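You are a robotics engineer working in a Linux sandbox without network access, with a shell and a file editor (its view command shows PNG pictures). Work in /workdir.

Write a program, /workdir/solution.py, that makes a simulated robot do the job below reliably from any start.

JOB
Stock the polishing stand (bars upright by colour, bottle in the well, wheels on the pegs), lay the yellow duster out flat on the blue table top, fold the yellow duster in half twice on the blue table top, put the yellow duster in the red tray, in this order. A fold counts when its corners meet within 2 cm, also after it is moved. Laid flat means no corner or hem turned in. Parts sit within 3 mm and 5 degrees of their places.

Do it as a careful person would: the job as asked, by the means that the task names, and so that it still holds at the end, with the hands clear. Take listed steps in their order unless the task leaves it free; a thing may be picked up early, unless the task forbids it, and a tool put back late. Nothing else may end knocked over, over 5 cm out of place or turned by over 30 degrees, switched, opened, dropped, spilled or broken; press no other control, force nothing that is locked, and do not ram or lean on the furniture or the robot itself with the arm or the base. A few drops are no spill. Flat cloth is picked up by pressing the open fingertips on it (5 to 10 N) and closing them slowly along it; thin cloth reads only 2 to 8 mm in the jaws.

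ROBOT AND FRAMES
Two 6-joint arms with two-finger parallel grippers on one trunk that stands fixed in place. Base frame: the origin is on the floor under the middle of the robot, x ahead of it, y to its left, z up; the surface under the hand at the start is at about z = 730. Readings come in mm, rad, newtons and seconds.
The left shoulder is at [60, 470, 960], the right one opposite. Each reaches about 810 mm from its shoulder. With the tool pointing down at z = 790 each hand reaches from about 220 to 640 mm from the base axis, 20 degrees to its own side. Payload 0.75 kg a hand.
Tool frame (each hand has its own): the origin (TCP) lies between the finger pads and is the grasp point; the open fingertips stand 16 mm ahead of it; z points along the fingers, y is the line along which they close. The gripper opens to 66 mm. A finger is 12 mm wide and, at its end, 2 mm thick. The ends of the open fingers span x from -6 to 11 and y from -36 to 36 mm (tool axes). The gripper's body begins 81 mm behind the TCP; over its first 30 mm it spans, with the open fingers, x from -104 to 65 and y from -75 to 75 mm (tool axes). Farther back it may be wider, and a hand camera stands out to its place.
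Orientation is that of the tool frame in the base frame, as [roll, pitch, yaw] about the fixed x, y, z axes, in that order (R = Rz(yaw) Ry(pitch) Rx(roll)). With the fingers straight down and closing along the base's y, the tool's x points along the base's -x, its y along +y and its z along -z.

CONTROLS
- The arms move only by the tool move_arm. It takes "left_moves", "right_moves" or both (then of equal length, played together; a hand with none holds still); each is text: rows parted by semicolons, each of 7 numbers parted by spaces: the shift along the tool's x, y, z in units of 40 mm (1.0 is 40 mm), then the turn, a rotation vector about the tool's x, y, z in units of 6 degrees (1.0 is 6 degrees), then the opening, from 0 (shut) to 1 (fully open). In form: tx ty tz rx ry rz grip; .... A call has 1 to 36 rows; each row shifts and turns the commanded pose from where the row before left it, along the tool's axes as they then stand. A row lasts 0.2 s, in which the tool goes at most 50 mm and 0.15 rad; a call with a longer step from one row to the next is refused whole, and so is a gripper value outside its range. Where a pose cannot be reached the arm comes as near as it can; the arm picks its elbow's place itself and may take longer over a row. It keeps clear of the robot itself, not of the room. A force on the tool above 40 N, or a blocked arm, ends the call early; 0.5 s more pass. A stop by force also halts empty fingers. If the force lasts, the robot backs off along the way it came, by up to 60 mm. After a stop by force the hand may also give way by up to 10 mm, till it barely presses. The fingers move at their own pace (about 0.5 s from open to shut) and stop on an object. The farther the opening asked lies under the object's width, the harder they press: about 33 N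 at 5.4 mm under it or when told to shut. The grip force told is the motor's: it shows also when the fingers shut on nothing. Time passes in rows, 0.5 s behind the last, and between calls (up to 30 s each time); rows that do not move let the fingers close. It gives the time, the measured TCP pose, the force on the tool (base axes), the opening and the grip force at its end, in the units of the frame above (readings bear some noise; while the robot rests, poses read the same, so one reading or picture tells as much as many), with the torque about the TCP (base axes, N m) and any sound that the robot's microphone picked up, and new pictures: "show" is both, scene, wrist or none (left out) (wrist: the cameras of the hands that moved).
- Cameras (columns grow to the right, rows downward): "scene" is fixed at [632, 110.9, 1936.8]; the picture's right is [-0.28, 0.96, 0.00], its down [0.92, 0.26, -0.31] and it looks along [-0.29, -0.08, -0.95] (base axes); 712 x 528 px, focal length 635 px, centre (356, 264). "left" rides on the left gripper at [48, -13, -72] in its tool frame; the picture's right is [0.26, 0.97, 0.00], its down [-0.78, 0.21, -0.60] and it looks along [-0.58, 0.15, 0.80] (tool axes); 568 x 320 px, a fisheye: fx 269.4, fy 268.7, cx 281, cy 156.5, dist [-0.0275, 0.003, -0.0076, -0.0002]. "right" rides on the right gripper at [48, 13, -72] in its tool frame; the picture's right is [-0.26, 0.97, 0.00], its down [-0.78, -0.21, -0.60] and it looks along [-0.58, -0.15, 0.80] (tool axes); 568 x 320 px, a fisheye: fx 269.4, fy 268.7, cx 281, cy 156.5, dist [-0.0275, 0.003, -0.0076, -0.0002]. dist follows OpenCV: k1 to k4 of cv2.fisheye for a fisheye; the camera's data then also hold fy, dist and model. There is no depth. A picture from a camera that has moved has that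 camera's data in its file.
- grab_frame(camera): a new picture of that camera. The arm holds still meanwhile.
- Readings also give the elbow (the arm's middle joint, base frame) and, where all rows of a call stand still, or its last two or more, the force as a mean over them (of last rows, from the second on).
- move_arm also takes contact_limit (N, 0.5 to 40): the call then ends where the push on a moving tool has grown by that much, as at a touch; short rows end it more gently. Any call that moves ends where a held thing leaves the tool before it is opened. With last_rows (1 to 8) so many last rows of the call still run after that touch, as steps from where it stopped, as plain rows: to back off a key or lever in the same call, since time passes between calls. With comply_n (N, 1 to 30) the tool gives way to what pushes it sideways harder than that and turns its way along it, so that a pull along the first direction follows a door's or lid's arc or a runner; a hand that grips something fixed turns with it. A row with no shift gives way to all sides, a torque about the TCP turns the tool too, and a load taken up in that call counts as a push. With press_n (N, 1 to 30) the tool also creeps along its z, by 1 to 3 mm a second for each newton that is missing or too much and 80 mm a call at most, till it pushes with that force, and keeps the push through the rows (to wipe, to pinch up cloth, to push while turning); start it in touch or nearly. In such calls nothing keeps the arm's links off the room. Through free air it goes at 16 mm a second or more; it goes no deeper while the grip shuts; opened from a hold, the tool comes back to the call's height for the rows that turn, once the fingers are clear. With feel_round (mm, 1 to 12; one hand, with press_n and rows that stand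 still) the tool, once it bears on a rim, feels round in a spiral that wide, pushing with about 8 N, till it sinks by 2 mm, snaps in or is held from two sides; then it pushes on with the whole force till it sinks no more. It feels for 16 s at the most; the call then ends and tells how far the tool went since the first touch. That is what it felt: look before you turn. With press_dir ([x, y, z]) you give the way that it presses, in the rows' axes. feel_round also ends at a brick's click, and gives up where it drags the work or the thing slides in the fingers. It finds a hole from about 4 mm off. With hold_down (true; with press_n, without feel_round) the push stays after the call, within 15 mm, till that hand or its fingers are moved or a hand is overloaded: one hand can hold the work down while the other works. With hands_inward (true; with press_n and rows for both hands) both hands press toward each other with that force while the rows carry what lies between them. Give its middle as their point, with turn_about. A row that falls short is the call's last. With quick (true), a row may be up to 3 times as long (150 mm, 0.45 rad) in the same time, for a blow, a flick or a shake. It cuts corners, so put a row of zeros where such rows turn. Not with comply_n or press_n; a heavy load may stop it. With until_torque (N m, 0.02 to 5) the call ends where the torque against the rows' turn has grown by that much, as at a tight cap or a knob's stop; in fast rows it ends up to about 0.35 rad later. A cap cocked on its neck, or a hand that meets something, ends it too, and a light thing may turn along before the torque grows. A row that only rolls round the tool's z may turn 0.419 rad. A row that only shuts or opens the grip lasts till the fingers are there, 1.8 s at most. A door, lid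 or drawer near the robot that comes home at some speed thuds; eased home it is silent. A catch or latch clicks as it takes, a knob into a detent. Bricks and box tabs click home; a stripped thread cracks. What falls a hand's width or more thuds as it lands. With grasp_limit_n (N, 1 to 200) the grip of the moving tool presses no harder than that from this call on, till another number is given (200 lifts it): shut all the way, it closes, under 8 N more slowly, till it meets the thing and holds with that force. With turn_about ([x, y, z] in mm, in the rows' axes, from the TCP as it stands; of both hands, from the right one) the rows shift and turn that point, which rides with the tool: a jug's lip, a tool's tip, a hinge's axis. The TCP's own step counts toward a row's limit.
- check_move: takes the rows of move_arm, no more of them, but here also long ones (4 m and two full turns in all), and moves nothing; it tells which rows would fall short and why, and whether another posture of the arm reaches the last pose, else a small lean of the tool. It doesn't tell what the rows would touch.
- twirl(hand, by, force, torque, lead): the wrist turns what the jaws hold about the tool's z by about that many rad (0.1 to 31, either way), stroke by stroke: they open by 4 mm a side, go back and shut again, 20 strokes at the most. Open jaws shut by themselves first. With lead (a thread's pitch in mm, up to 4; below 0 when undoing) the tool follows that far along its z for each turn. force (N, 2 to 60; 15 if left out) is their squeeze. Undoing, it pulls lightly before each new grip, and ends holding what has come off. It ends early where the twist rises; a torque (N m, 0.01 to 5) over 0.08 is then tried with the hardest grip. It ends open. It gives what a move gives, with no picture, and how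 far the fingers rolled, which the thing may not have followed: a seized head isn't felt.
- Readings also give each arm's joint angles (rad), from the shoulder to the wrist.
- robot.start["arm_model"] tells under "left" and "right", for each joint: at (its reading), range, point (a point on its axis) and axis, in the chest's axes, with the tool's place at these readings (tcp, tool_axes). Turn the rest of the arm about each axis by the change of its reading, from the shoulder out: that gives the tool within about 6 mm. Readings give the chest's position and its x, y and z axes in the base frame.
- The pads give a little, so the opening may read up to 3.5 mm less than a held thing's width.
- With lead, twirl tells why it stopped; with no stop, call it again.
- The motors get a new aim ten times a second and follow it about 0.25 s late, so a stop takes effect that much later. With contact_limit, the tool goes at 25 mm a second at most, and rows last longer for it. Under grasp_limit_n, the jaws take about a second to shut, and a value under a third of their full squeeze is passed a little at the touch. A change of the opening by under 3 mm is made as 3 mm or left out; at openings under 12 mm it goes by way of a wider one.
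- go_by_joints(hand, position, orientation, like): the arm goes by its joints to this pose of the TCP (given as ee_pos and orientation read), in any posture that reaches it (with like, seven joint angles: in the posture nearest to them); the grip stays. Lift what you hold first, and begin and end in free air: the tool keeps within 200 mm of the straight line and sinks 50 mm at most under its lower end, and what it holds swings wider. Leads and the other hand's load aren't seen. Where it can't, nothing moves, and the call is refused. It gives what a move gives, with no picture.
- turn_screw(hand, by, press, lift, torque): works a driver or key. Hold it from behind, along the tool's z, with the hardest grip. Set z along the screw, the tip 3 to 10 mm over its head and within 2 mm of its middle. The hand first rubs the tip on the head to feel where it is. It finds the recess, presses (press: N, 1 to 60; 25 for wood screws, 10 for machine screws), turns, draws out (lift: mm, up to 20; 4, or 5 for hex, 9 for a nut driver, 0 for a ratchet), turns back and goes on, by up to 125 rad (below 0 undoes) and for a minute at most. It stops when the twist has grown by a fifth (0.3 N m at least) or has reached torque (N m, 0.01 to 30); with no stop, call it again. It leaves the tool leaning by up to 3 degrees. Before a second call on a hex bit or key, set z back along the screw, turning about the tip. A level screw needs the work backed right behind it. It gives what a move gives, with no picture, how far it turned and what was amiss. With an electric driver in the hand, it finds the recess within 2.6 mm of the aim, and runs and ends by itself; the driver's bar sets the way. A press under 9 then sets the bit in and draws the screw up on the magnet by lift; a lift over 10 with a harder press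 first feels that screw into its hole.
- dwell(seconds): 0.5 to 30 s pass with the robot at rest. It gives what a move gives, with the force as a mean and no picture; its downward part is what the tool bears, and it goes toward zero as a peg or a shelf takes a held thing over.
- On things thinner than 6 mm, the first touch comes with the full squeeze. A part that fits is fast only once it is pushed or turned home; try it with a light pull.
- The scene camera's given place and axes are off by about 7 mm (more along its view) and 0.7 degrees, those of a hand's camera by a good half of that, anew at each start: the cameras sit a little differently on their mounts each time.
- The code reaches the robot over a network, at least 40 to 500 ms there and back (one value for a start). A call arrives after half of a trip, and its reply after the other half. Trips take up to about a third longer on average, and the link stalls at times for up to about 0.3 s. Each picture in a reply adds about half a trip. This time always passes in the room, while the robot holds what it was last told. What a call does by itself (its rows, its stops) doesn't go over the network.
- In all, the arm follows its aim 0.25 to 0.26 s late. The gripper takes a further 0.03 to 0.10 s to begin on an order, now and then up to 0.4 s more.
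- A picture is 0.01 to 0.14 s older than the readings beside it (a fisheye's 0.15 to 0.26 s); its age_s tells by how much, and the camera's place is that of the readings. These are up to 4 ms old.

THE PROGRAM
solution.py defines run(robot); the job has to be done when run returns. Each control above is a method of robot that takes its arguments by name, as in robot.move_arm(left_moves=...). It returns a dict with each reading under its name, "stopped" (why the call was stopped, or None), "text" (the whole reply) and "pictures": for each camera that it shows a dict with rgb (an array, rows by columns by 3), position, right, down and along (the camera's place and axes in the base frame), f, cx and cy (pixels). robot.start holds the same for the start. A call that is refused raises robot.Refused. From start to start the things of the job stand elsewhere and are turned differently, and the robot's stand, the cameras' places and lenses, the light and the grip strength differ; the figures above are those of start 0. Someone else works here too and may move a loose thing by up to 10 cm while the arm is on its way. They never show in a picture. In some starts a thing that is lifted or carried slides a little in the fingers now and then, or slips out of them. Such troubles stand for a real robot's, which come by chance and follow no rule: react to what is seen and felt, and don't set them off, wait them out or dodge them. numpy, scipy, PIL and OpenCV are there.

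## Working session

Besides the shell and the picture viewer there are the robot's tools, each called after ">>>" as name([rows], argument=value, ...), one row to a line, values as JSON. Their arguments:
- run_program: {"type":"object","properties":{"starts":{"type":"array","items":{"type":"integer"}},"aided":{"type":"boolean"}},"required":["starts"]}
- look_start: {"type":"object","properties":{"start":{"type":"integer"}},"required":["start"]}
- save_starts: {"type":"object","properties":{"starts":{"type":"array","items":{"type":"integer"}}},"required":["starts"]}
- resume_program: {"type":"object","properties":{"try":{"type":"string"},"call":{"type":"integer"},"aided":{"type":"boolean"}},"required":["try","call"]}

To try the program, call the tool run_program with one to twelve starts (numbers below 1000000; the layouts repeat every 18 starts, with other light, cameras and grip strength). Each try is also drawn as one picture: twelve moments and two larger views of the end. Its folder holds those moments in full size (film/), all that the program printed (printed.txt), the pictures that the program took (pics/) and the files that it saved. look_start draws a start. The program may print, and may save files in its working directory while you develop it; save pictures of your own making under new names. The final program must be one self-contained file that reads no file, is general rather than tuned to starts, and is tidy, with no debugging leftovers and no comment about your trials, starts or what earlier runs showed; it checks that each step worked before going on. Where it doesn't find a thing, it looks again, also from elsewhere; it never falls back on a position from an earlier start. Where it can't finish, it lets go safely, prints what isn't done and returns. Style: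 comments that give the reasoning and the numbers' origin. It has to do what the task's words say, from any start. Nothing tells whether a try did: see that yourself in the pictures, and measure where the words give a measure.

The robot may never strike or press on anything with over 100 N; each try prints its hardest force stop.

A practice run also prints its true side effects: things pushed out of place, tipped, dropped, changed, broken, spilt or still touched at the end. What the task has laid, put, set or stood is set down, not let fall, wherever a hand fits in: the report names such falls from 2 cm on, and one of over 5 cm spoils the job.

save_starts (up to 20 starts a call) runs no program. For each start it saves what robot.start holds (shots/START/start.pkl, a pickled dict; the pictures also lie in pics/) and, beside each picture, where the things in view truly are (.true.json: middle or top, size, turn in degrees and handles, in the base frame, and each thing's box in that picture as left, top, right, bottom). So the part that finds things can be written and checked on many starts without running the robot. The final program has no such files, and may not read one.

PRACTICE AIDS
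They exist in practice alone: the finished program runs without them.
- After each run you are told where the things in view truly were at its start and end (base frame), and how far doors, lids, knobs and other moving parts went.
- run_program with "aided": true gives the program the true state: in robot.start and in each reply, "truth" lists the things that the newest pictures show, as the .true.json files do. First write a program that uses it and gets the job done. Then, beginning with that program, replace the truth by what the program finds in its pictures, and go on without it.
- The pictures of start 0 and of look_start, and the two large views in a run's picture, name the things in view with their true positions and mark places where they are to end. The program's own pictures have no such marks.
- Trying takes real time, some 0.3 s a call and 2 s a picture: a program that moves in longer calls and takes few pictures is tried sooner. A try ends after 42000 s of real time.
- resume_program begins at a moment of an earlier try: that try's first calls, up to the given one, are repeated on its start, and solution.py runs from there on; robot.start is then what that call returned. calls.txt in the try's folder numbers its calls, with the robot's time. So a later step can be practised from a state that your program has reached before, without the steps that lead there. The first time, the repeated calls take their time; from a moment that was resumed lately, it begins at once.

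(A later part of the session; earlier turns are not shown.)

```bash
cd /workdir && cat src/55_cloth.py src/60_hands.py
```

```text
# ---------------------------------------------------------------- seeing the duster

SIDE = 292.0                            # of the square duster, measured in pictures of it lying flat
STEP = 2.0
BLUNT = 12.0                            # a corner that stays so far inside the square is turned in
SHORTEST_HEM = 85.0                     # on less there is no room for both hands


def cross(a, b):
    return a[..., 0] * b[..., 1] - a[..., 1] * b[..., 0]


def meeting(first, second):
    """Where two lines, a point and a direction each, cross."""
    (a, u), (b, v) = first, second
    return a + u * cross(b - a, v) / (cross(u, v) + 1e-9)


class Corner:
    """A point of the outline with the directions of the two borders that leave it."""

    def __init__(self, point, legs, bow, view):
        self.point, self.legs = point, legs
        self.inward = unit(legs[0] + legs[1])
        self.angle = np.arccos(np.clip(legs[0] @ legs[1], -1, 1))
        # How unlike the duster's own corner it is, whose hems run straight and at a right angle: 1 to 2 for those.
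        self.doubt = abs(self.angle - np.pi / 2) / (10 * DEG) + bow / 2
        # Folds make corners too, but mostly blunt ones, and their bulges are unevenly lit.
        grid = np.array([(a, b, 1) for a in range(5, 50, 3) for b in range(5, 50, 3) if a + b < 62], float)
        shade = np.log(view.colours(view.project(grid @ [[*legs[0], 0], [*legs[1], 0], at(point, 2)]), 0.5)[:, :2].mean(1) + 4)
        uneven = np.std(shade - grid @ np.linalg.lstsq(grid, shade, rcond=None)[0])
        self.chance = 1 / (1 + np.exp(max(0.0, self.angle - np.pi / 2) / (10 * DEG)) * (uneven / 0.06) ** 1.6)

    @property
    def clean(self):
        return self.doubt < 3.3

    def inside(self, depth):
        return self.point + depth * self.inward


class Hem:
    """A straight stretch of the outline from a corner on; a whole one ends at the next corner."""

    def __init__(self, start, end, side, whole, chance):
        self.start, self.end, self.whole, self.chance = start, end, whole, chance
        self.way, self.length = unit(end - start), norm(end - start)
        self.inward = side * left_of(self.way)


class Cloth:
    """The duster's outline on the table, counterclockwise, with a point every STEP mm."""

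    def __init__(self, view, blob, height):
        self.view = view
        contours = cv2.findContours(blob.astype(np.uint8), cv2.RETR_EXTERNAL, cv2.CHAIN_APPROX_NONE)[0]
        pixels = gaussian_filter1d(max(contours, key=len)[:, 0].astype(float), 1.0, axis=0, mode="wrap")
        pixels = self.on_edge(pixels)
        points = view.lift(pixels, height)[:, :2]
        if cross(points, np.roll(points, -1, 0)).sum() < 0:
            points = points[::-1]
        along = np.r_[0, np.cumsum(norm(points - np.roll(points, -1, 0)))]
        self.outline = np.array([np.interp(np.arange(0, along[-1], STEP), along[:-1], axis) for axis in points.T]).T
        self.area = cross(points, np.roll(points, -1, 0)).sum() / 2
        self.middle = view.lift(mask_pixels(blob).mean(0), height)[:2]
        pixels = view.project(np.c_[self.outline, np.full(len(self.outline), TABLE_Z + height)])
        columns, rows = np.rint(pixels).astype(int).T
        self.free = view.shows(pixels) & grown(view.clear, -3)[rows.clip(0, blob.shape[0] - 1),
                                                               columns.clip(0, blob.shape[1] - 1)]

    def on_edge(self, pixels):
        """Move border pixels to where the colour is half way from yellow to its surroundings."""
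        along = unit(np.roll(pixels, -2, 0) - np.roll(pixels, 2, 0))
        normals, offsets = np.c_[-along[:, 1], along[:, 0]], np.arange(-3, 3.1, 0.5)
        yellow = self.view.colours(pixels[:, None] + offsets[:, None] * normals[:, None]) @ (1.0, 0.3, -1.0)
        change = np.diff(yellow, axis=1) ** 2
        shift = change @ (offsets[1:] - 0.25) / (change.sum(1) + 1e-6)
        return pixels + gaussian_filter1d(shift, 1.0, mode="wrap")[:, None] * normals

    def corners(self):
        """The outline's convex bends, sharpest first."""
        points, span = self.outline, int(30 / STEP)
        back, ahead = unit(np.roll(points, span, 0) - points), unit(np.roll(points, -span, 0) - points)
        angles = np.arctan2(cross(ahead, back), np.sum(ahead * back, 1)) % (2 * np.pi)
        found = []
        for k in np.argsort(angles):
            around = np.arange(k - span, k + span + 1) % len(points)
            if angles[k] > 140 * DEG or angles[around].min() < angles[k] or not self.free[around[5:-5]].all():
                continue
            lines, bow = [], 0.0
            for side in (1, -1):
                leg = (k + side * np.arange(int(8 / STEP), int(60 / STEP))) % len(points)
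                leg = points[leg[self.free[leg]]] if self.free[leg].sum() > 8 else points[leg]
                axes = np.linalg.svd(leg - leg.mean(0))[2]
                lines.append((leg.mean(0), axes[0] * np.sign(axes[0] @ (leg.mean(0) - points[k]))))
                bow = max(bow, np.abs((leg - leg.mean(0)) @ axes[1]).max())
            meet = meeting(*lines)
            blunt = norm(meet - points[k])
            found.append(Corner(meet if blunt < 8 else points[k], (lines[0][1], lines[1][1]), max(bow, blunt / 3), self.view))
        return found

    def hems(self):
        """The straight stretches of the outline that begin at a corner, the most promising first."""
        corners, found = [corner for corner in self.corners() if corner.doubt < 4.5], []
        for corner, side in itertools.product(corners, (1, -1)):
            first = np.argmin(norm(self.outline - corner.point))
            indices = (first + side * np.arange(int((SIDE + 24) / STEP))) % len(self.outline)
            run = self.outline[indices] - corner.point
            for k in range(len(run) - 1, int(SHORTEST_HEM / STEP), -1):
                way, length = unit(run[k]), norm(run[k])
                if (np.abs(cross(run[:k], way)).max() < 4 + length / 30 and way @ corner.legs[side < 0] > np.cos(20 * DEG)
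                        and length > SHORTEST_HEM and self.free[indices[:k]].mean() > 0.8):
                    partners = [other for other in corners if norm(other.point - corner.point - run[k]) < 28
                                and norm(other.point - corner.point) > SIDE - 30]
                    if not partners:
                        found.append(Hem(corner.point, corner.point + run[k], side, False, corner.chance))
                    elif side > 0:
                        found.append(Hem(corner.point, partners[0].point, side, True, max(corner.chance, partners[0].chance)))
                    break
        return sorted(found, key=lambda hem: -hem.length * hem.chance ** 0.5)

    def rectangle(self):
        """Corners of the rectangle along whose sides most of the outline runs, counterclockwise."""
        points = self.outline[self.free]
        (x, y), size, angle = cv2.minAreaRect(points.astype(np.float32))

        def misses(v):
            local = np.abs((points - v[:2]) @ rot_z(v[2])[:2, :2])
            return (local - v[3:]).max(1)

        v = least_squares(misses, [x, y, angle * DEG, size[0] / 2, size[1] / 2], loss="cauchy",
                          f_scale=2.0, x_scale=[1, 1, 0.01, 1, 1]).x
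        return v[:2] + (v[3:] * [(1, 1), (-1, 1), (-1, -1), (1, -1)]) @ rot_z(v[2])[:2, :2].T

    def frame(self):
        """That rectangle's middle, the direction of its sides that point away from the robot, and its depth and width."""
        corners = self.rectangle()
        sides = np.roll(corners, -1, 0) - corners
        k = np.argmax(unit(sides)[:, 0])
        return corners.mean(0), unit(sides[k]), norm(sides[[k, k - 1]])

    def chord(self, point, way, half_width=12.0):
        """The middle and the length of the cloth's extent along `way` through a point."""
        offsets = self.outline - point
        along = offsets[np.abs(cross(offsets, way)) < half_width] @ way
        if not along.min(initial=0) < 0 < along.max(initial=0):
            raise Lost
        back, front = np.median(along[along < 0]), np.median(along[along > 0])
        return point + (back + front) / 2 * way, front - back

    def nearest(self, point):
        return self.outline[np.argmin(norm(self.outline - point))]

    def square(self):
        """Whether the whole square shows, its corners perhaps turned in."""
        return self.area > 0.92 * SIDE ** 2 and np.abs(sides_of(self.rectangle()) - SIDE).max() < 14

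    def quad(self):
        """Where the hems would meet if they ran straight on at each corner of that rectangle."""
        corners, meets = self.rectangle(), []
        for k, corner in enumerate(corners):
            lines = []
            for other in corners[[k - 1, k - 3]]:
                way, offsets = unit(other - corner), self.outline - corner
                along, aside = offsets @ way, cross(way, offsets)
                near = (np.abs(aside) < 25) & (along > 30) & (along < 150)
                fit = least_squares(lambda v: v[0] + v[1] * along[near] / 100 - aside[near], [0, 0], loss="cauchy").x if near.any() else (0, 0)
                lines.append((corner + fit[0] * left_of(way), way + fit[1] / 100 * left_of(way)))
            meets.append(meeting(*lines))
        return np.array(meets)

    def shortfalls(self):
        """How far the outline stays from each of those points."""
        return np.array([norm(self.outline - corner).min() for corner in self.quad()])

    def flat(self):
        return self.area > 0.965 * SIDE ** 2 and self.square() and self.shortfalls().max() < BLUNT


def sides_of(corners):
    return norm(corners - np.roll(corners, -1, 0))


def cloth_in(view, height=2.0):
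    """The duster as a picture shows it, taken to lie so high over the table; None if it doesn't show."""
    found = blobs(grown(grown(view.painted("yellow"), 2), -2), 300)
    return Cloth(view, found[0], height) if found else None
# ---------------------------------------------------------------- pinching and carrying cloth

PINCH = np.array([TIP_X, 0.0, TIP])     # where the fingertips meet, in the tool frame
SPAN = 36.0                             # the opening with which a pinch begins; from less the cloth slips out
PRESS = 6.0                             # N; with the joints' friction the fingertips then press about 9
TILTS = np.arange(-24, 79, 3) * DEG
# Corner points of what the hand has within the box of its body: bracket, rails, camera, wrist and fingers.
HAND_SHAPE = np.vstack([box_points(-104, 0, -42, 42, -111, -81), box_points(-28, 28, -75, 75, -111, -81),
                        box_points(30, 72, -34, 34, -110, -61), box_points(-45, 45, -45, 45, -260, -140),
                        box_points(-2, 9, -20, 20, TIP, TIP)])


class Lost(Exception):
    """A hand did not get the duster, or no longer has it."""


def tips_at(point, heading, lean=0.0, pitch=0.0, roll=0.0):
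    """A hand with its fingertips at a point, and the ridge in its jaws along `heading`. The fingers swing from
    straight down by `lean` along the ridge, which leaves the jaws level, and then by `pitch` to its left."""
    R = rot(pitch * rot_z(heading)[:, 0]) @ hand_turn(heading, lean) @ rot_z(-roll)
    return Pose(point - R @ PINCH, R)


def reaching(arm, point, heading, least=-np.inf, roll=0.0):
    """Such poses for each of the TILTS in the arm's plane, with no less lean than `least`."""
    off = bearing(arm, point) - heading
    leans = np.maximum(least, np.arcsin(np.sin(TILTS) * np.cos(off)))
    pitches = np.arctan(np.tan(TILTS) * np.sin(off))
    return [tips_at(point, heading, lean, pitch, roll) for lean, pitch in zip(leans, pitches)]


def least_lean(apart):
    """Hands that face each other have to lean apart by so much, or their brackets meet."""
    return min(36 * DEG, (255 - apart) * 0.22 * DEG)


def tips(arm):
    return arm.pose(PINCH)


def holding(arm):
    return 0.8 < arm.width < 16         # empty jaws read 0, a pinch of the duster 2 and more


def angle_of(way):
    return np.arctan2(way[1], way[0])


def left_of(way):
    return np.array([-way[1], way[0]])


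def bearing(arm, point):
    """The heading from the shoulder to a point: leaning this way lengthens the reach most."""
    return angle_of(point[:2] - arm.shoulder[:2])


def heading_of(pose):
    """The heading that a hand has when it is set upright by the shortest turn."""
    axis = np.cross(pose.R[:, 2], -UP)
    return angle_of(-rot(unit(axis) * np.arctan2(norm(axis), -pose.R[2, 2])) @ pose.R[:, 0])


def hands_gaps(lefts, rights):
    """The gap between the hands for each pair of these poses: the widest slab that fits between them."""
    yaw = angle_of(lefts[0](PINCH) - rights[0](PINCH))
    normals = np.array([(rot_z(yaw + turn * DEG) @ rot_y(tilt * DEG))[:, 0]
                        for turn in (-30, 0, 30) for tilt in range(-45, 46, 15)]).T
    left, right = (np.array([pose(HAND_SHAPE) for pose in poses]) @ normals for poses in (lefts, rights))
    return (left.min(1)[:, None] - right.max(1)).max(2)


def forearm_gap(arm, pose, other):
    """How near the other hand, at its pose, is to the axis of this arm's forearm."""
    return norm(np.linspace(*arm.joints_at(arm.solve(pose)), 12)[:, None] - other(HAND_BODY)).min()


def paced(stations, speed):
    """One row of numbers for each row of a move through these stations."""
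    lengths = np.r_[0, np.cumsum(norm(np.diff(stations, axis=0)) + 1e-3)]
    marks = lengths[-1] * np.r_[0, eased(lengths[-1] / speed)]
    return np.array([np.interp(marks, lengths, column) for column in np.transpose(stations)]).T


def laying(run, length):
    """(way gone, height) for laying down what hangs `length` below the fingertips, on a run of that length.

    The lower hem touches down at once and is swept along the table, so that it trails and can't turn
    under. Then the hands come down on the arc on which a chain that drags on the table is just taut.
    """
    return [(20, 0.85 * length), (run - 0.68 * length - 12, 0.78 * length), (run - 0.46 * length - 12, 0.66 * length),
            (run - 0.27 * length - 12, 0.47 * length), (run - 0.09 * length - 12, 0.22 * length + 6), (run, 24), (run, 8)]


class Pincher(Stocker):
    rolls = None                        # by how much each hand, as it pinched, was turned from facing the other

    def carried(self, arm, options):
        """A path through one of each row's poses: it tilts the hand as little and as smoothly as the reach and
        the things around allow. The first row of `options` is where the hand stands."""
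        offs = np.array([rotvec(arm.pose.R @ pose.R.T) for pose in options[0]])
        first = np.argmin(norm(offs))
        columns, body = self.obstacles(), hand_points(8)
        change = np.abs(TILTS - TILTS[:, None])
        change += 99 * (change > 7 * DEG)
        totals, rows, choices = 9 * change[first], [], []
        for k, poses in enumerate(options[1:], 1):
            askew = rot(offs[first] * max(0.0, 1 - k / max(12, 0.6 * len(options))))     # what the hand is turned otherwise goes out on the way
            rows.append([Pose(pose(PINCH) - askew @ pose.R @ PINCH, askew @ pose.R) for pose in poses])
            costs = 0.3 * np.abs(TILTS) + [100 * max(0.0, 0.05 - arm.room(pose)) + 0.3 * max(0.0, 15 - min(
                columns.clearance(pose(body)), pose(HAND_BODY)[:, 2].min() - TABLE_Z)) for pose in rows[-1]]
            choices.append((totals + change).argmin(1))
            totals = (totals + change).min(1) + costs
        path, k = [], totals.argmin()
        for poses, choice in zip(rows[::-1], choices[::-1]):
            path.insert(0, poses[k])
            k = choice[k]
        gap, room = min(columns.clearance(pose(body)) for pose in path), min(arm.room(pose) for pose in path)
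        if gap < 8 or room < 0: note("CARRY TIGHT", arm.name, gap, room)
        return path

    def carry(self, arm, points, heading=None, speed=22.0):
        """Take the fingertips through the points. The hand ends turned to `heading`, or else in line with the arm."""
        points = paced([tips(arm), *points], speed)
        near, far = bearing(arm, points[0]), bearing(arm, points[-1])
        headings = np.linspace(near + wrap(heading_of(arm.pose) - near),
                               far + (0.0 if heading is None else wrap(heading - far)), len(points))
        self.bear({arm: self.carried(arm, [reaching(arm, *row) for row in zip(points, headings)])})

    def carry_both(self, middles, apart, speed=22.0, toe=0.0):
        """Take the middle between both hands' fingertips through the points. By the second one the hands are
        side by side and so far apart. With `toe` they turn the ends of what they hold away from the robot."""
        left, right = tips(self.left), tips(self.right)
        undone = np.maximum(0.0, 1 - np.arange(len(middles) + 1) / 2)
        yaws, spans = undone * wrap(angle_of(left - right) - np.pi / 2), apart + undone * (norm(left - right) - apart)
        stations = paced(np.c_[[(left + right) / 2, *middles], 200 * yaws, spans], speed)    # a turn counts 200 mm a rad
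        paths = {arm: self.carried(arm, [
            reaching(arm, (x, y, z) + side * span / 2 * rot_z(turn / 200)[:, 1], turn / 200 - side * np.pi / 2,
                     least_lean(span), self.rolls[arm.name] - side * toe) for x, y, z, turn, span in stations])
            for arm, side in zip(self.arms, (1, -1))}
        gap = min(hands_gaps([a], [b]).min() for a, b in zip(*paths.values()))
        if gap < 10: note("HANDS TIGHT", gap)
        self.bear(paths)

    def bear(self, paths):
        if self.play(paths):
            raise Lost
        self.check_hold(*paths)

    def check_hold(self, *arms):
        if not all(holding(arm) for arm in arms):
            raise Lost

    def pinch_options(self, arm, spot, along, turns, span):
        """(cost, pose) for the ways to pinch at a spot, with the ridge turned from the direction `along` by
        one of `turns`. Upright and unturned is best."""
        columns, points, ahead = self.obstacles(), hand_points(span), bearing(arm, spot)
        options = []
        for turn, flip in itertools.product(np.multiply(turns, DEG), (0, np.pi)):
            heading = angle_of(along) + turn + flip
            off = abs(wrap(heading - ahead))
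            for lean in np.arange(-36, 37, 6) * DEG if off < 150 * DEG else ():
                pose = tips_at(at(spot, 0), heading, lean)
                if min(arm.room(pose), arm.room(hovering(pose, 75))) > 0.02:
                    gap = min(columns.clearance(pose(points)), columns.clearance(hovering(pose, 75)(points)))
                    if gap > 4:
                        options.append((1.5 * abs(lean) + lean ** 2 + abs(turn) + 0.25 * off - min(gap, 20) / 20, pose))
        return options

    def pinch_pose(self, arm, spot, along, turns=(0,), span=SPAN):
        """The best of those poses, or None."""
        options = self.pinch_options(arm, spot, along, turns, span)
        return min(options, key=lambda option: option[0], default=(0, None))[1]

    def best_pair(self, lefts, rights):
        """Of both hands' options, the cheapest pair (cost, left pose, right pose) that leaves room between the
        hands, and with which the wrists can turn till the hands are side by side; or None."""
        if not lefts or not rights:
            return None
        turn = wrap(np.pi / 2 - angle_of(lefts[0][1](PINCH) - rights[0][1](PINCH)))
        costs = [np.array([cost + 99 * (abs(wrap(heading_of(pose) - bearing(arm, pose.p)) + turn) > 145 * DEG)
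                           for cost, pose in options]) for arm, options in zip(self.arms, (lefts, rights))]
        lefts, rights = ([pose for _, pose in options] for options in (lefts, rights))
        totals = costs[0][:, None] + costs[1] + 99 * (hands_gaps(lefts, rights) < 15) + abs(turn) / 2
        for i, k in zip(*np.unravel_index(totals.argsort(axis=None), totals.shape)):
            if totals[i, k] > 50 or abs(turn) > 112 * DEG:
                return None
            # Closer than 65 mm the robot takes the arms to meet.
            if min(forearm_gap(self.left, lefts[i], rights[k]), forearm_gap(self.right, rights[k], lefts[i])) > 70:
                return totals[i, k], lefts[i], rights[k]
        return None

    def pinch_both(self, left, right, span=SPAN):
        """Pinch at both poses, the nearer one first, since the other arm reaches over it. Returns their distance."""
        facing = angle_of(left(PINCH) - right(PINCH))
        self.rolls = {"left": heading_of(left) - facing - np.pi, "right": heading_of(right) - facing}
        for arm, pose in sorted(zip(self.arms, (left, right)), key=lambda pair: pair[1].p[0]):
            self.pinch(arm, pose, span)
        return norm(tips(self.left) - tips(self.right))

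    def touch(self, arm, pose, span, force):
        """Come down on the table at a pose, the fingers `span` apart."""
        if pose is None:
            raise Lost
        self.fly(arm, hovering(pose, 75), opening=span)
        self.go(arm, hovering(pose, 18), speed=15)
        self.play({arm: [pose.raised(9)]})
        self.press(arm, force, 8)
        note("pressed", arm.name, tips(arm), arm.pose.p - pose.p, arm.force, "heading", heading_of(pose) / DEG, "lean", np.arccos(min(1, -pose.R[2, 2])) / DEG)

    def stroke(self, arm, path, widths, force):
        """Go through a path on the table while the fingertips keep pressing."""
        self.play({arm: path}, {arm: widths}, pressing=True, press_n=force, press_dir=list(arm.aim_R.T @ -UP), grasp_limit_n=200)

    def pinch(self, arm, pose, span=SPAN, shift=(0.0, 0.0)):
        """Press the open fingertips on the table at a pose and close them, going by `shift` meanwhile."""
        self.touch(arm, pose, span, PRESS)
        widths = np.r_[np.linspace(span, 13, int(span / 6) - 1)[1:], 0, 0]       # the jaws take no small steps under 12 mm
        self.stroke(arm, [arm.pose.moved(np.r_[shift, 0] * (1 - width / span)) for width in widths], widths, PRESS)
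        note("pinched", arm.name, arm.pose.p - pose.p, arm.force, arm.width)
        self.check_hold(arm)

    def let_go(self, *arms):
        self.hold_still({arm: 24.0 for arm in arms}, 2)
        self.play({arm: line(arm.pose, hovering(arm.pose, FLIGHT), 15) for arm in arms})
```

```bash
cd /workdir && cat src/70_duster.py src/80_fold.py dev/main_f1.py dev/exp.py dev/debug.py
```

```text
# ---------------------------------------------------------------- spreading the duster
#
# The duster keeps a crease wherever it is bent back sharply. The piece in the jaws can't turn over, so
# it always has to go in front when the duster is laid, or it ends folded onto the rest.

X, Y = np.eye(2)
# A hem is pinched with one finger on the bare table, so that no strip is left over that could turn under.
HEM_SPAN, HEM_DEPTH, HEM_END = 32.0, 12.0, 15.0
HANG = SIDE - 24                        # of the duster below two such pinches
TIP_DEPTH = 42.0                        # a tip that may be anything is pinched this far in
TRAIL = SIDE * 2 ** 0.5 - TIP_DEPTH - 10    # the most that hangs below such a pinch
ANY_TURN = range(-90, 90, 18)
LONG_GRIP = 185.0
TOE = 15 * DEG                          # bows the hanging duster so that its lower corners point away from the robot


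class Spreader(Pincher):

    @property
    def lane(self):
        """From where to where along y the table is free between stand and tray."""
        return self.stand(box_points(*STAND_BOX))[:, 1].max(), self.tray(TRAY)[:, 1].min()

    @property
    def bed(self):
        """The middle of the duster's place: in that lane, as near as platform and table allow."""
        near = max(PLATFORM_X + 72, self.table.p[0] - TABLE_HALF[0] + 20)
        # The right arm runs out of reach when the table stands far to the left, so keep to the stand's side.
        return np.array([near + SIDE / 2, min(self.lane[0] + SIDE / 2 + 34, np.mean(self.lane))])

    @property
    def farthest(self):
        """How far ahead the fingertips may go, for the rails on the wall."""
        return self.table.p[0] + TABLE_HALF[0] - 46

    def duster(self, height=2.0):
        """The duster's outline in a new picture from above."""
        for _ in range(3):
            view = self.look()
            cloth = cloth_in(view, height)
            if cloth:
                self.find_tray(view)
                return cloth
        raise Lost

    def within_reach(self, middle, apart, toe):
        """Whether both hands, side by side, can hold the duster so far apart about this point."""
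        columns, body = self.obstacles(), hand_points(8)
        return all(any(arm.room(pose) > 0.03 and columns.clearance(pose(body)) > 4 for pose in reaching(
            arm, middle + side * apart / 2 * np.r_[Y, 0], -side * np.pi / 2, least_lean(apart), self.rolls[arm.name] - side * toe))
            for arm, side in zip(self.arms, (1, -1)))

    def hoist(self, middle, apart, height, toe=0.0):
        """Lift what both hands hold, by way of the duster's place, till it hangs free at `middle`."""
        here, via = (tips(self.left) + tips(self.right))[:2] / 2, np.array([self.bed[0], middle[1]])
        self.carry_both([at((2 * here + via) / 3, 0.55 * height), at((via + middle) / 2, height + 25),
                         at(middle, height + 4)], apart, toe=toe)

    def hem_grip(self, cloth, hem, exact, deeper=0.0, over=False):
        """Both hands' poses as far apart on a hem as they can get, or None. With the hands side by side the
        hem faces the robot; with `over` it faces away, so that the duster is turned over as it is laid.

        An `exact` grip has both corners with the ridges along the hem.
        """
        stations = [HEM_END, hem.length - HEM_END]
        if not exact:
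            stations += [station for trim in (20, 45, 70) for station in (HEM_END + trim, hem.length - HEM_END - trim)
                         if hem.length - trim > LONG_GRIP + 2 * HEM_END]
        options, grips = {}, []
        for arm, station in itertools.product(self.arms, stations):
            at_corner = station < 30 or hem.whole and station > hem.length - 30
            spot = cloth.nearest(hem.start + station * hem.way) + (HEM_DEPTH + deeper) * hem.inward
            turns = (-10, 0, 10) if exact else (-10, 0, 10, 80, 90, 100) if at_corner else ANY_TURN
            options[arm, station] = self.pinch_options(arm, spot, hem.way, turns, HEM_SPAN)
        for left, right in itertools.permutations(stations, 2):
            if (abs(left - right) > min(LONG_GRIP, hem.length - 2 * HEM_END - 1)
                    and (cross(hem.inward, hem.way) * (left - right) < 0) == over):
                pair = self.best_pair(options[self.left, left], options[self.right, right])
                if pair:
                    grips.append((pair[0] - abs(left - right) / 20, *pair[1:]))
        return min(grips, key=lambda grip: grip[0])[1:] if grips else None

    def lay_back(self, hem, grip):
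        """Take the duster by a hem, let it hang, and lay it on its place from the far edge to the near one."""
        note("HEM", hem.start, hem.end, hem.chance)
        apart = self.pinch_both(*grip, HEM_SPAN) - 3
        spare = max(0.0, SIDE - 2 * HEM_END - apart)        # of the held hem, beyond the second hand
        on_right = norm(tips(self.right)[:2] - hem.start) < hem.length / 2
        end = self.bed - (SIDE / 2 - 18, spare * (0.45 if on_right else 0.0))
        longest = np.hypot(HANG, spare)
        run, toe = min(longest + 80, self.farthest - end[0]), TOE * (apart > LONG_GRIP)
        while run > HANG and not self.within_reach(at(end + run * X, longest), apart, toe):
            run -= 5
        self.hoist(end + run * X, apart, longest, toe)
        cloth_truth(self, "sheet")
        note("run", run, apart)
        self.carry_both([at(end + (run - step) * X, height) for step, height in laying(run, HANG)], apart, 17, toe)
        cloth_truth(self, "laid")
        self.let_go(*self.arms)

    def facing(self, cloth, hem):
        """The turn, and the place for the duster's middle, that bring a hem before both hands; or None."""
        angle = -angle_of(hem.inward)
        outline, ends = ((points - cloth.middle) @ rot_z(angle)[:2, :2].T for points in (cloth.outline, np.array([hem.start, hem.end])))
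        near = self.bed[0] - SIDE / 2 + 20 if hem.length > LONG_GRIP else PLATFORM_X + 135     # close hands lean apart
        goal = np.array([min(near - ends[0, 0], self.farthest + 10 - outline[:, 0].max()), self.lane[0] + 28 - outline[:, 1].min()])
        reach = norm(goal + ends - self.right.shoulder[:2]).min()
        fits = goal[1] + outline[:, 1].max() < self.lane[1] + 10 and reach < 665
        return (angle, goal) if fits and (abs(angle) > 10 * DEG or norm(goal - cloth.middle) > 15) else None

    def slide(self, cloth, angle, goal):
        """Press both open fingertips on the duster's middle, and turn and shift it on the table."""
        arm, parts = self.left, eased(max(abs(angle) / 0.1, norm(goal - cloth.middle) / 8))
        heading = bearing(arm, (goal + cloth.middle) / 2) - angle / 2
        for lean in np.arange(0, 37, 9) * DEG:
            path = [tips_at(at(cloth.middle + part * (goal - cloth.middle), 0), heading + part * angle, lean) for part in [0, *parts]]
            if min(arm.room(pose) for pose in [hovering(path[0], 75), *path]) > 0.02:
                break
        note("SLIDE", angle / DEG, cloth.middle, goal)
        self.touch(arm, path[0], FULL_OPEN, 4)
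        self.stroke(arm, [pose.raised(tips(arm)[2] - TABLE_Z) for pose in path[1:]], FULL_OPEN, 4)
        self.go(arm, hovering(arm.pose, FLIGHT), speed=15)

    def trail(self, cloth, deeper):
        """Hang the duster from one point, which untangles it, and drag it away from the robot.

        What hangs lowest is always one of its own corners, and that comes to trail on the table.
        """
        goal = np.array([PLATFORM_X + 130, self.bed[1] - 145])      # for that corner
        course = max(42 * DEG, np.arccos(min(1.0, (self.farthest - 55 - goal[0]) / TRAIL)))
        way = rot_z(course)[:2, 0]
        spots = [(corner.inside(TIP_DEPTH + deeper), -corner.inward) for corner in sorted(cloth.corners(), key=lambda corner: -corner.chance)]
        for arm, (spot, out) in itertools.product(self.arms, spots + [(cloth.middle, way)]):
            # The wrist can turn the tip to the front only if the tip lies to the left of the hand's heading.
            options = [option for option in self.pinch_options(arm, spot, left_of(out), (-45, -30, -15, 0, 15, 30, 45), SPAN)
                       if np.sin(angle_of(out) - heading_of(option[1])) > 0]
            if options:
                break
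        pose = min(options, key=lambda option: option[0], default=(0, None))[1]
        self.pinch(arm, pose)
        if arm is self.right:       # only fetch it
            spot = self.bed - (60, 60)
            return self.carry(arm, [tips(arm) + 380 * UP, at(spot, 380)])
        start, heading = goal - 60 * way, heading_of(pose) + course - angle_of(out)
        self.carry(arm, [tips(arm) + 200 * UP, at((start + self.bed) / 2, 400), at(start, 400)], heading)
        cloth_truth(self, "hung!")
        self.carry(arm, [at(start + step * way, height) for step, height in
                         ((60, 340), (190, 275), (300, 190), (385, 90), (TRAIL + 60, 30), (TRAIL + 60, 10))], heading)
        self.let_go(arm)

    def iron(self, cloth):
        """Open the corners that are turned onto the duster: one fingertip pins it, the other strokes outward."""
        corners = cloth.quad()
        for corner, short in zip(corners, cloth.shortfalls()):
            out = unit(corner - corners.mean(0))
            spot = corner - (2 * short + 17) * out          # the corner's tip lies twice as far in as its fold
            options = [(*option, arm) for arm in self.arms if short >= BLUNT
                       for option in self.pinch_options(arm, spot + 25 * out, left_of(out), (-30, -15, 0, 15, 30), 64)]
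            note("IRON", corner, short, len(options))
            if options:
                _, pose, arm = min(options, key=lambda option: option[0])
                way = pose.R[:, 1] * np.sign(pose.R[:2, 1] @ out)
                R = rot(2.5 * DEG * np.cross(way, UP)) @ pose.R      # so that the pinning finger bears the load
                self.touch(arm, Pose(at(corner - (2 * short + 7) * out, 0) - 10 * way - R @ PINCH, R), 14, 5)
                widths = np.arange(19, 65, 5.0)
                self.stroke(arm, [arm.pose.moved(way * (width - 14) / 2) for width in widths], widths, 5)
                self.go(arm, hovering(arm.pose, FLIGHT), speed=15)
                self.park(arm)

    def put_down(self, arm):
        """Lay what one hand holds on the duster's place, clear of stand and tray, and let go."""
        end = self.bed - (SIDE / 2 - 30, 30 if arm is self.left else 95)
        try:
            if holding(arm) and tips(arm)[2] > TABLE_Z + 60:
                self.carry(arm, [at(end + step * X, height) for step, height in ((190, 300), (120, 220), (20, 60), (0, 12))],
                           heading_of(arm.pose))
        except Lost:
            pass
        self.let_go(arm)

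    def release(self):
        """Put down whatever the hands hold, and take them out of the picture. The left has more reach and goes last."""
        if holding(self.left) and self.right.width < 16:
            self.let_go(self.right)
            self.park(self.right)
        for arm in sorted(self.arms, key=holding):
            if arm.width < 16:
                self.put_down(arm)
            self.park(arm)

    def next_move(self, cloth, done):
        """A letter for the move that the duster needs next, and that move. `done` has the letters so far."""
        deeper = 3.0 * (done[-6:].count("!") % 3)       # after a pinch that didn't hold, take a little more
        done = done.replace("!", "")
        if cloth.square():
            if cloth.shortfalls().max() >= BLUNT and not done.endswith("II"):
                return "I", lambda: self.iron(cloth)
            corners, shorts = cloth.quad(), cloth.shortfalls()
            hems = [Hem(corners[k - 1], corners[k], 1, True, -max(shorts[k - 1], shorts[k], BLUNT)) for k in range(4)]
            for over in (True, False) if done.endswith("II") else (False,):
                for hem in sorted(hems, key=lambda hem: -hem.chance - hem.inward[0]):
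                    grip = self.hem_grip(cloth, hem, True, deeper, over)
                    if grip:
                        return "O" if over else "L", lambda: self.lay_back(hem, grip)
        # A duster that lies double can pass for a smaller one, time after time.
        lays = len(done.split("T")[-1].replace("R", "").replace("I", ""))
        if done and lays < (3 if cloth.area < 0.6 * SIDE ** 2 else 8):
            hems = cloth.hems()
            for whole in (True, False):
                chosen = [hem for hem in hems if hem.whole == whole and hem.chance > 0.2]
                for hem in sorted(chosen, key=lambda hem: -hem.inward[0] * whole):
                    grip = self.hem_grip(cloth, hem, whole, deeper)
                    if grip:
                        return "L" if whole else "W", lambda: self.lay_back(hem, grip)
                for hem in sorted(chosen, key=lambda hem: -hem.inward[0] * whole) if not done.endswith("RR") else ():
                    move = self.facing(cloth, hem)
                    if move and abs(move[0]) < 135 * DEG:
                        return "R", lambda: self.slide(cloth, *move)
        return "T", lambda: self.trail(cloth, deeper)

    def spread(self, rounds=40):
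        """Lay the duster out flat. Returns its outline.

        Trailed, it shows a corner with a stretch of its hems. Held there and at a point of one hem, it hangs
        with that corner's other hem free, and so that shows whole when it is laid. By that it is laid out.
        """
        done = ""
        for _ in range(rounds):
            try:
                cloth = self.duster()
                cloth_truth(self, "SPREAD?")
                note("RECT", cloth.frame()[2], cloth.shortfalls(), cloth.area ** .5, [(round(float(k.doubt), 1), round(float(k.chance), 1)) for k in cloth.corners() if k.doubt < 4.5],
                     [(round(h.length), h.whole) for h in cloth.hems()])
                checkpoint(self)
                if cloth.flat():
                    return cloth
                letter, move = self.next_move(cloth, done)
                done += letter
                note("DOING", done)
                move()
            except Lost:
                done += "!"
                note("LOST", done, [l.split(", in ")[1] for l in traceback.format_exc().split("\n") if ", in " in l][1:])
            self.release()
        raise Failed("the duster is not laid out flat")
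# ---------------------------------------------------------------- folding, and the tray

INSET = 24.0                            # the first fold's line is pinched this far in from the side hems
HALF_HANG = SIDE / 2 - 11               # of the halves below the pinch


class Folder(Spreader):
    """Folds by pinching the fold's own line: lifted there, the halves hang side by side and are laid down as one."""

    def fold_across(self, cloth):
        """The first fold: both hands take the middles of the side hems, and the far half ends on top."""
        middle, ahead, _ = cloth.frame()
        across = left_of(ahead)
        middle, width = cloth.chord(middle, across)
        spots = {arm: cloth.chord(middle + side * (width / 2 - INSET) * across, ahead)[0] for arm, side in zip(self.arms, (1, -1))}
        note("spots", *spots.values())
        pair = self.best_pair(*(self.pinch_options(arm, spot, across, (0,), SPAN) for arm, spot in spots.items()))
        if not pair:
            raise Lost
        apart = self.pinch_both(*pair[1:])
        cloth_truth(self, "pinched!")
        end, run = self.bed - (SIDE / 2 - 45) * X, HALF_HANG + 70
        self.carry_both([at(middle, 150), at(end + (run - 10) * X, 160), at(end + run * X, HALF_HANG + 8)], apart, 15)
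        cloth_truth(self, "hung!")
        self.carry_both([at(end + (run - step) * X, height) for step, height in laying(run, HALF_HANG)], apart, 17)
        cloth_truth(self, "laid")
        self.let_go(*self.arms)

    def fold_along(self, cloth):
        """The second fold: the left hand takes the strip's middle, and its right half ends on top."""
        arm = self.left
        middle, ahead, _ = cloth.frame()
        across = left_of(ahead)
        spot = cloth.chord(middle + 20 * ahead, across, 35)[0] - 20 * ahead - 3 * across
        note("spot", spot)
        self.pinch(arm, self.pinch_pose(arm, spot, ahead))
        cloth_truth(self, "pinched!")
        end, run = np.array([spot[0] + 10, self.bed[1] + 110]), HALF_HANG + 70
        self.carry(arm, [at(spot, 150), at(end - (run - 10) * Y, 160), at(end - run * Y, HALF_HANG + 8)], 0.0, 15)
        cloth_truth(self, "hung!")
        self.carry(arm, [at(end - (run - step) * Y, height + 2) for step, height in laying(run, HALF_HANG)], 0.0, 17)
        cloth_truth(self, "laid")
        self.let_go(arm)

    def into_tray(self, cloth):
        """Take the packet by its folded edge and lay it in the tray.

        A pinch from above would get the top layer only. So one finger pins all the layers and stays,
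        while the other comes from the bare table and turns the edge up against it.
        """
        arm, span, inset = self.left, 60.0, 32.0
        middle, ahead, _ = cloth.frame()
        across = left_of(ahead)
        middle, length = cloth.chord(middle, across, 30)
        pose = self.pinch_pose(arm, middle + (length / 2 - inset + span / 2) * across, ahead, span=span)
        self.pinch(arm, pose, span, -0.45 * span * across)
        cloth_truth(self, "pinched!")
        way = self.tray.R[:2, 1]
        end = self.tray.p[:2] + 50 * way
        self.carry(arm, [at(tips(arm)[:2] - 20 * across, 100), at(tips(arm)[:2] - 40 * across, 180),
                         at(end - 150 * way, 180)], self.tray.yaw, 15)
        cloth_truth(self, "hung!")
        self.carry(arm, [at(end - step * way, height) for step, height in ((130, 157), (97, 107), (37, 67), (18, 30), (0, 14))],
                   self.tray.yaw, 15)
        self.let_go(arm)
def run(robot):
    path = resumed(robot)
    w = restore(Folder, robot, path) if path else Folder(Spy(robot))
    try:
        if not path:
            w.calibrate(); w.stock(); note('STOCKED'); checkpoint(w)
        note('bed', w.bed)
        cloth = w.spread(13); note('FLAT')
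        for step in (w.fold_across, w.fold_along, w.into_tray):
            step(cloth); w.release()
            cloth, c = report(w, step.__name__); note('GAPS', gaps(c), cloth.frame())
            if step != w.into_tray:
                m, ahead, size = cloth.frame()
                for sy in (1, -1): peek(w, w.left, m + size[0] / 2 * ahead + sy * size[1] / 2 * left_of(ahead), -30, 0)
                w.park()
    except Exception:
        note(traceback.format_exc())
def lay(w, arms, y, apart, x0, x1, L, headings=None, speed=18, z1=8):
    """hands hang at x0, sweep, end at x1"""
    d = np.sign(x1 - x0); run = abs(x1 - x0); sweep = run - L + 25
    st = [(8, L + 12), (sweep, L - 35), (sweep + 0.62 * (run - sweep), 0.5 * L), (run - 18, 25), (run, z1)]
    w.carry({arm: [at((x0 + d * s, y + side * apart / 2), h) for s, h in st] for arm, side in arms}, speed=speed, headings=headings)
def iron(w, outs, span=36):
    for arm, out in outs.items():
        w.press(arm, 3, tips(arm)[2] - TABLE_Z - 3)
        here = arm.pose; widths = np.array([13., 20, 27, 34, 40])
        w.play({arm: [here.moved(np.r_[out * k / 2, 0]) for k in widths]}, {arm: widths}, pressing=True, press_n=3, press_dir=list(arm.aim_R.T @ -UP))
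        w.go(arm, hovering(arm.pose, FLIGHT), speed=15)
def report(w, tag):
    cloth = w.duster(); c = cloth_truth(w, tag); r = cloth.rectangle()
    note('RECT', np.round(r).tolist(), sides_of(r), cloth.shortfalls(), cloth.area ** .5); checkpoint(w)
    return cloth, c
def near_pair(c):
    k = min(range(4), key=lambda k: c[k, 0] + c[k - 1, 0]); a, b = c[k, :2], c[k - 1, :2]
    a, b = (a, b) if a[1] > b[1] else (b, a); u = unit(a - b); n = np.array([u[1], -u[0]])
    return (a, unit(n - u)), (b, unit(n + u))
def gaps(c):
    return {(i, j): round(norm((c[i] - c[j])[:2])) for i in range(4) for j in range(i) if norm(c[i] - c[j]) < 90}
def quad(cloth):
    """near-right, near-left, far-left, far-right"""
    r = cloth.rectangle(); pts = [k.point for k in cloth.corners()]
    out = []
    for p in r:
        q = min(pts, key=lambda q: norm(q - p)) if pts else p
        out.append(q if norm(q - p) < 15 else p)
    m = r.mean(0)
    return np.array(sorted(out, key=lambda p: np.arctan2(*(p - m)[::-1]) % (2 * np.pi)))[[2, 1, 0, 3]]
def peek(w, arm, spot, yaw, lean=0., lowest=90):
    pose = w.viewpoint(arm, at(spot, 0), yaw * DEG, lean * DEG, lowest)
    if pose: w.fly(arm, pose, opening=66); return w.look(arm)
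import pickle, time, traceback
np.set_printoptions(suppress=True, precision=1, linewidth=220)
_OUT = open('out.txt', 'w')
_STATE = {'n': 0, 't': 0, 'log': [], 'w0': time.time()}
def note(*words):
    print('[%d %.0fs %.0fw]' % (_STATE['n'], _STATE['t'], time.time() - _STATE['w0']), *[('%.2f' % w if isinstance(w, float) else w) for w in words], file=_OUT, flush=True)
class Spy:
    def __init__(s, robot): s.r = robot; s.start = robot.start; s.Refused = robot.Refused; s.truth = robot.start.get('truth')
    def __getattr__(s, name):
        def call(**k):
            r = getattr(s.r, name)(**k); _STATE['n'] += 1; _STATE['t'] = r.get('time', _STATE['t'])
            if r.get('truth'): s.truth = r['truth']
            s.last = r
            if r.get('stopped'): note('STOP', r['stopped'][:70])
            ex = [l for l in r['text'].split('\n') if not l.startswith(('time', 'left_', 'right_', 'chest', 'left joints', 'right joints', 'taken', 'stopped', 'stops so far'))]
            if ex: note('TEXT', ' / '.join(ex)[:200])
            return r
        return call
_look = World.look
def _spy_look(self, arm=None):
    v = _look(self, arm)
    d = dict(rgb=v.rgb.astype(np.uint8), lens=v.lens.__dict__, p=v.pose.p, R=v.pose.R, clear=np.packbits(v.clear), ref=v.reference, name=arm.name if arm else 'scene',
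             truth=getattr(self.robot, 'truth', None), hands={a.name: (a.pose.p, a.pose.R, a.width) for a in self.arms}, given={k: self.given[k] + self.errors[k] for k in ('stand', 'table') if k in self.given})
    pickle.dump(d, open('v%03d.pkl' % _STATE['n'], 'wb'))
    v.number = _STATE['n']
    return v
World.look = _spy_look
def save_world(w, f='world.pkl'):
    pickle.dump(dict(errors=w.errors, given={k: (v.p, v.R) if isinstance(v, Pose) else v for k, v in w.given.items()}, refs=w.references), open(f, 'wb'))
class _P(pickle.Pickler):
    def persistent_id(s, o):
        if isinstance(o, Pose): return ('Pose', o.p, o.R)
        if isinstance(o, Part): return ('Part', o.colour, o.pose.p, o.pose.R)
        if isinstance(o, Arm): return ('Arm', o.name)
        if isinstance(o, (View, Matches, Spy)): return ('none',)
        return None
def checkpoint(w, tag=''):
    note('CHECKPOINT', tag)
    d = {k: v for k, v in w.__dict__.items() if k not in ('robot', 'sightings', 'left', 'right', 'arms')}
    _P(open('ck%03d.pkl' % _STATE['n'], 'wb')).dump(dict(w=d, arms={a.name: a.__dict__ for a in w.arms}, n=_STATE['n'], truth=w.robot.truth))
def restore(cls, robot, path):
    w = cls.__new__(cls); w.robot = Spy(robot); w.left = Arm.__new__(Arm); w.right = Arm.__new__(Arm); w.arms = (w.left, w.right); w.sightings = []
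    class U(pickle.Unpickler):
        def persistent_load(s, i): return Pose(i[1], i[2]) if i[0] == 'Pose' else getattr(w, i[1]) if i[0] == 'Arm' else Part(i[1], Pose(i[2], i[3])) if i[0] == 'Part' else None
    d = U(open(path, 'rb')).load(); w.__dict__.update(d['w'])
    for k, v in d['arms'].items(): getattr(w, k).__dict__.update(v)
    _STATE['n'] = d['n']
    if not w.robot.truth: w.robot.truth = d['truth']
    return w
def resumed(robot):
    """The checkpoint, of those named in dev/resume.txt, that fits the state in which this run begins."""
    if robot.start['time'] < 0.5: return None
    class U(pickle.Unpickler):
        def persistent_load(s, i): return i
    def miss(path):
        d = U(open(path, 'rb')).load()
        return sum(norm(d['arms'][n]['read_pose'][1] - robot.start[n + '_ee_pos']) for n in ('left', 'right'))
    paths = ['/workdir/runs/' + l.strip() for l in open('/workdir/dev/resume.txt') if l.strip()]
    best = min(paths, key=miss); note('resumed', best, miss(best))
    return best
def true(w, name): return [t for t in (w.robot.truth or []) if t['name'] == name]
def cloth_truth(w, tag=''):
    if tag in ('tent', 'sheet', 'laid') or tag.endswith('!'): w.look()
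    t = true(w, 'yellow duster')
    if not t: note(tag, 'no cloth truth'); return None
    c = np.array(t[0]['own_corners']); c[:, 2] -= 730
    note(tag, 'CLOTH', c.astype(int).tolist(), 'sides', np.round(norm(c - np.roll(c, -1, 0))).astype(int).tolist(), 'top', t[0]['top_z'] - 730, 'open', t[0].get('lies_open'))
    return c
```

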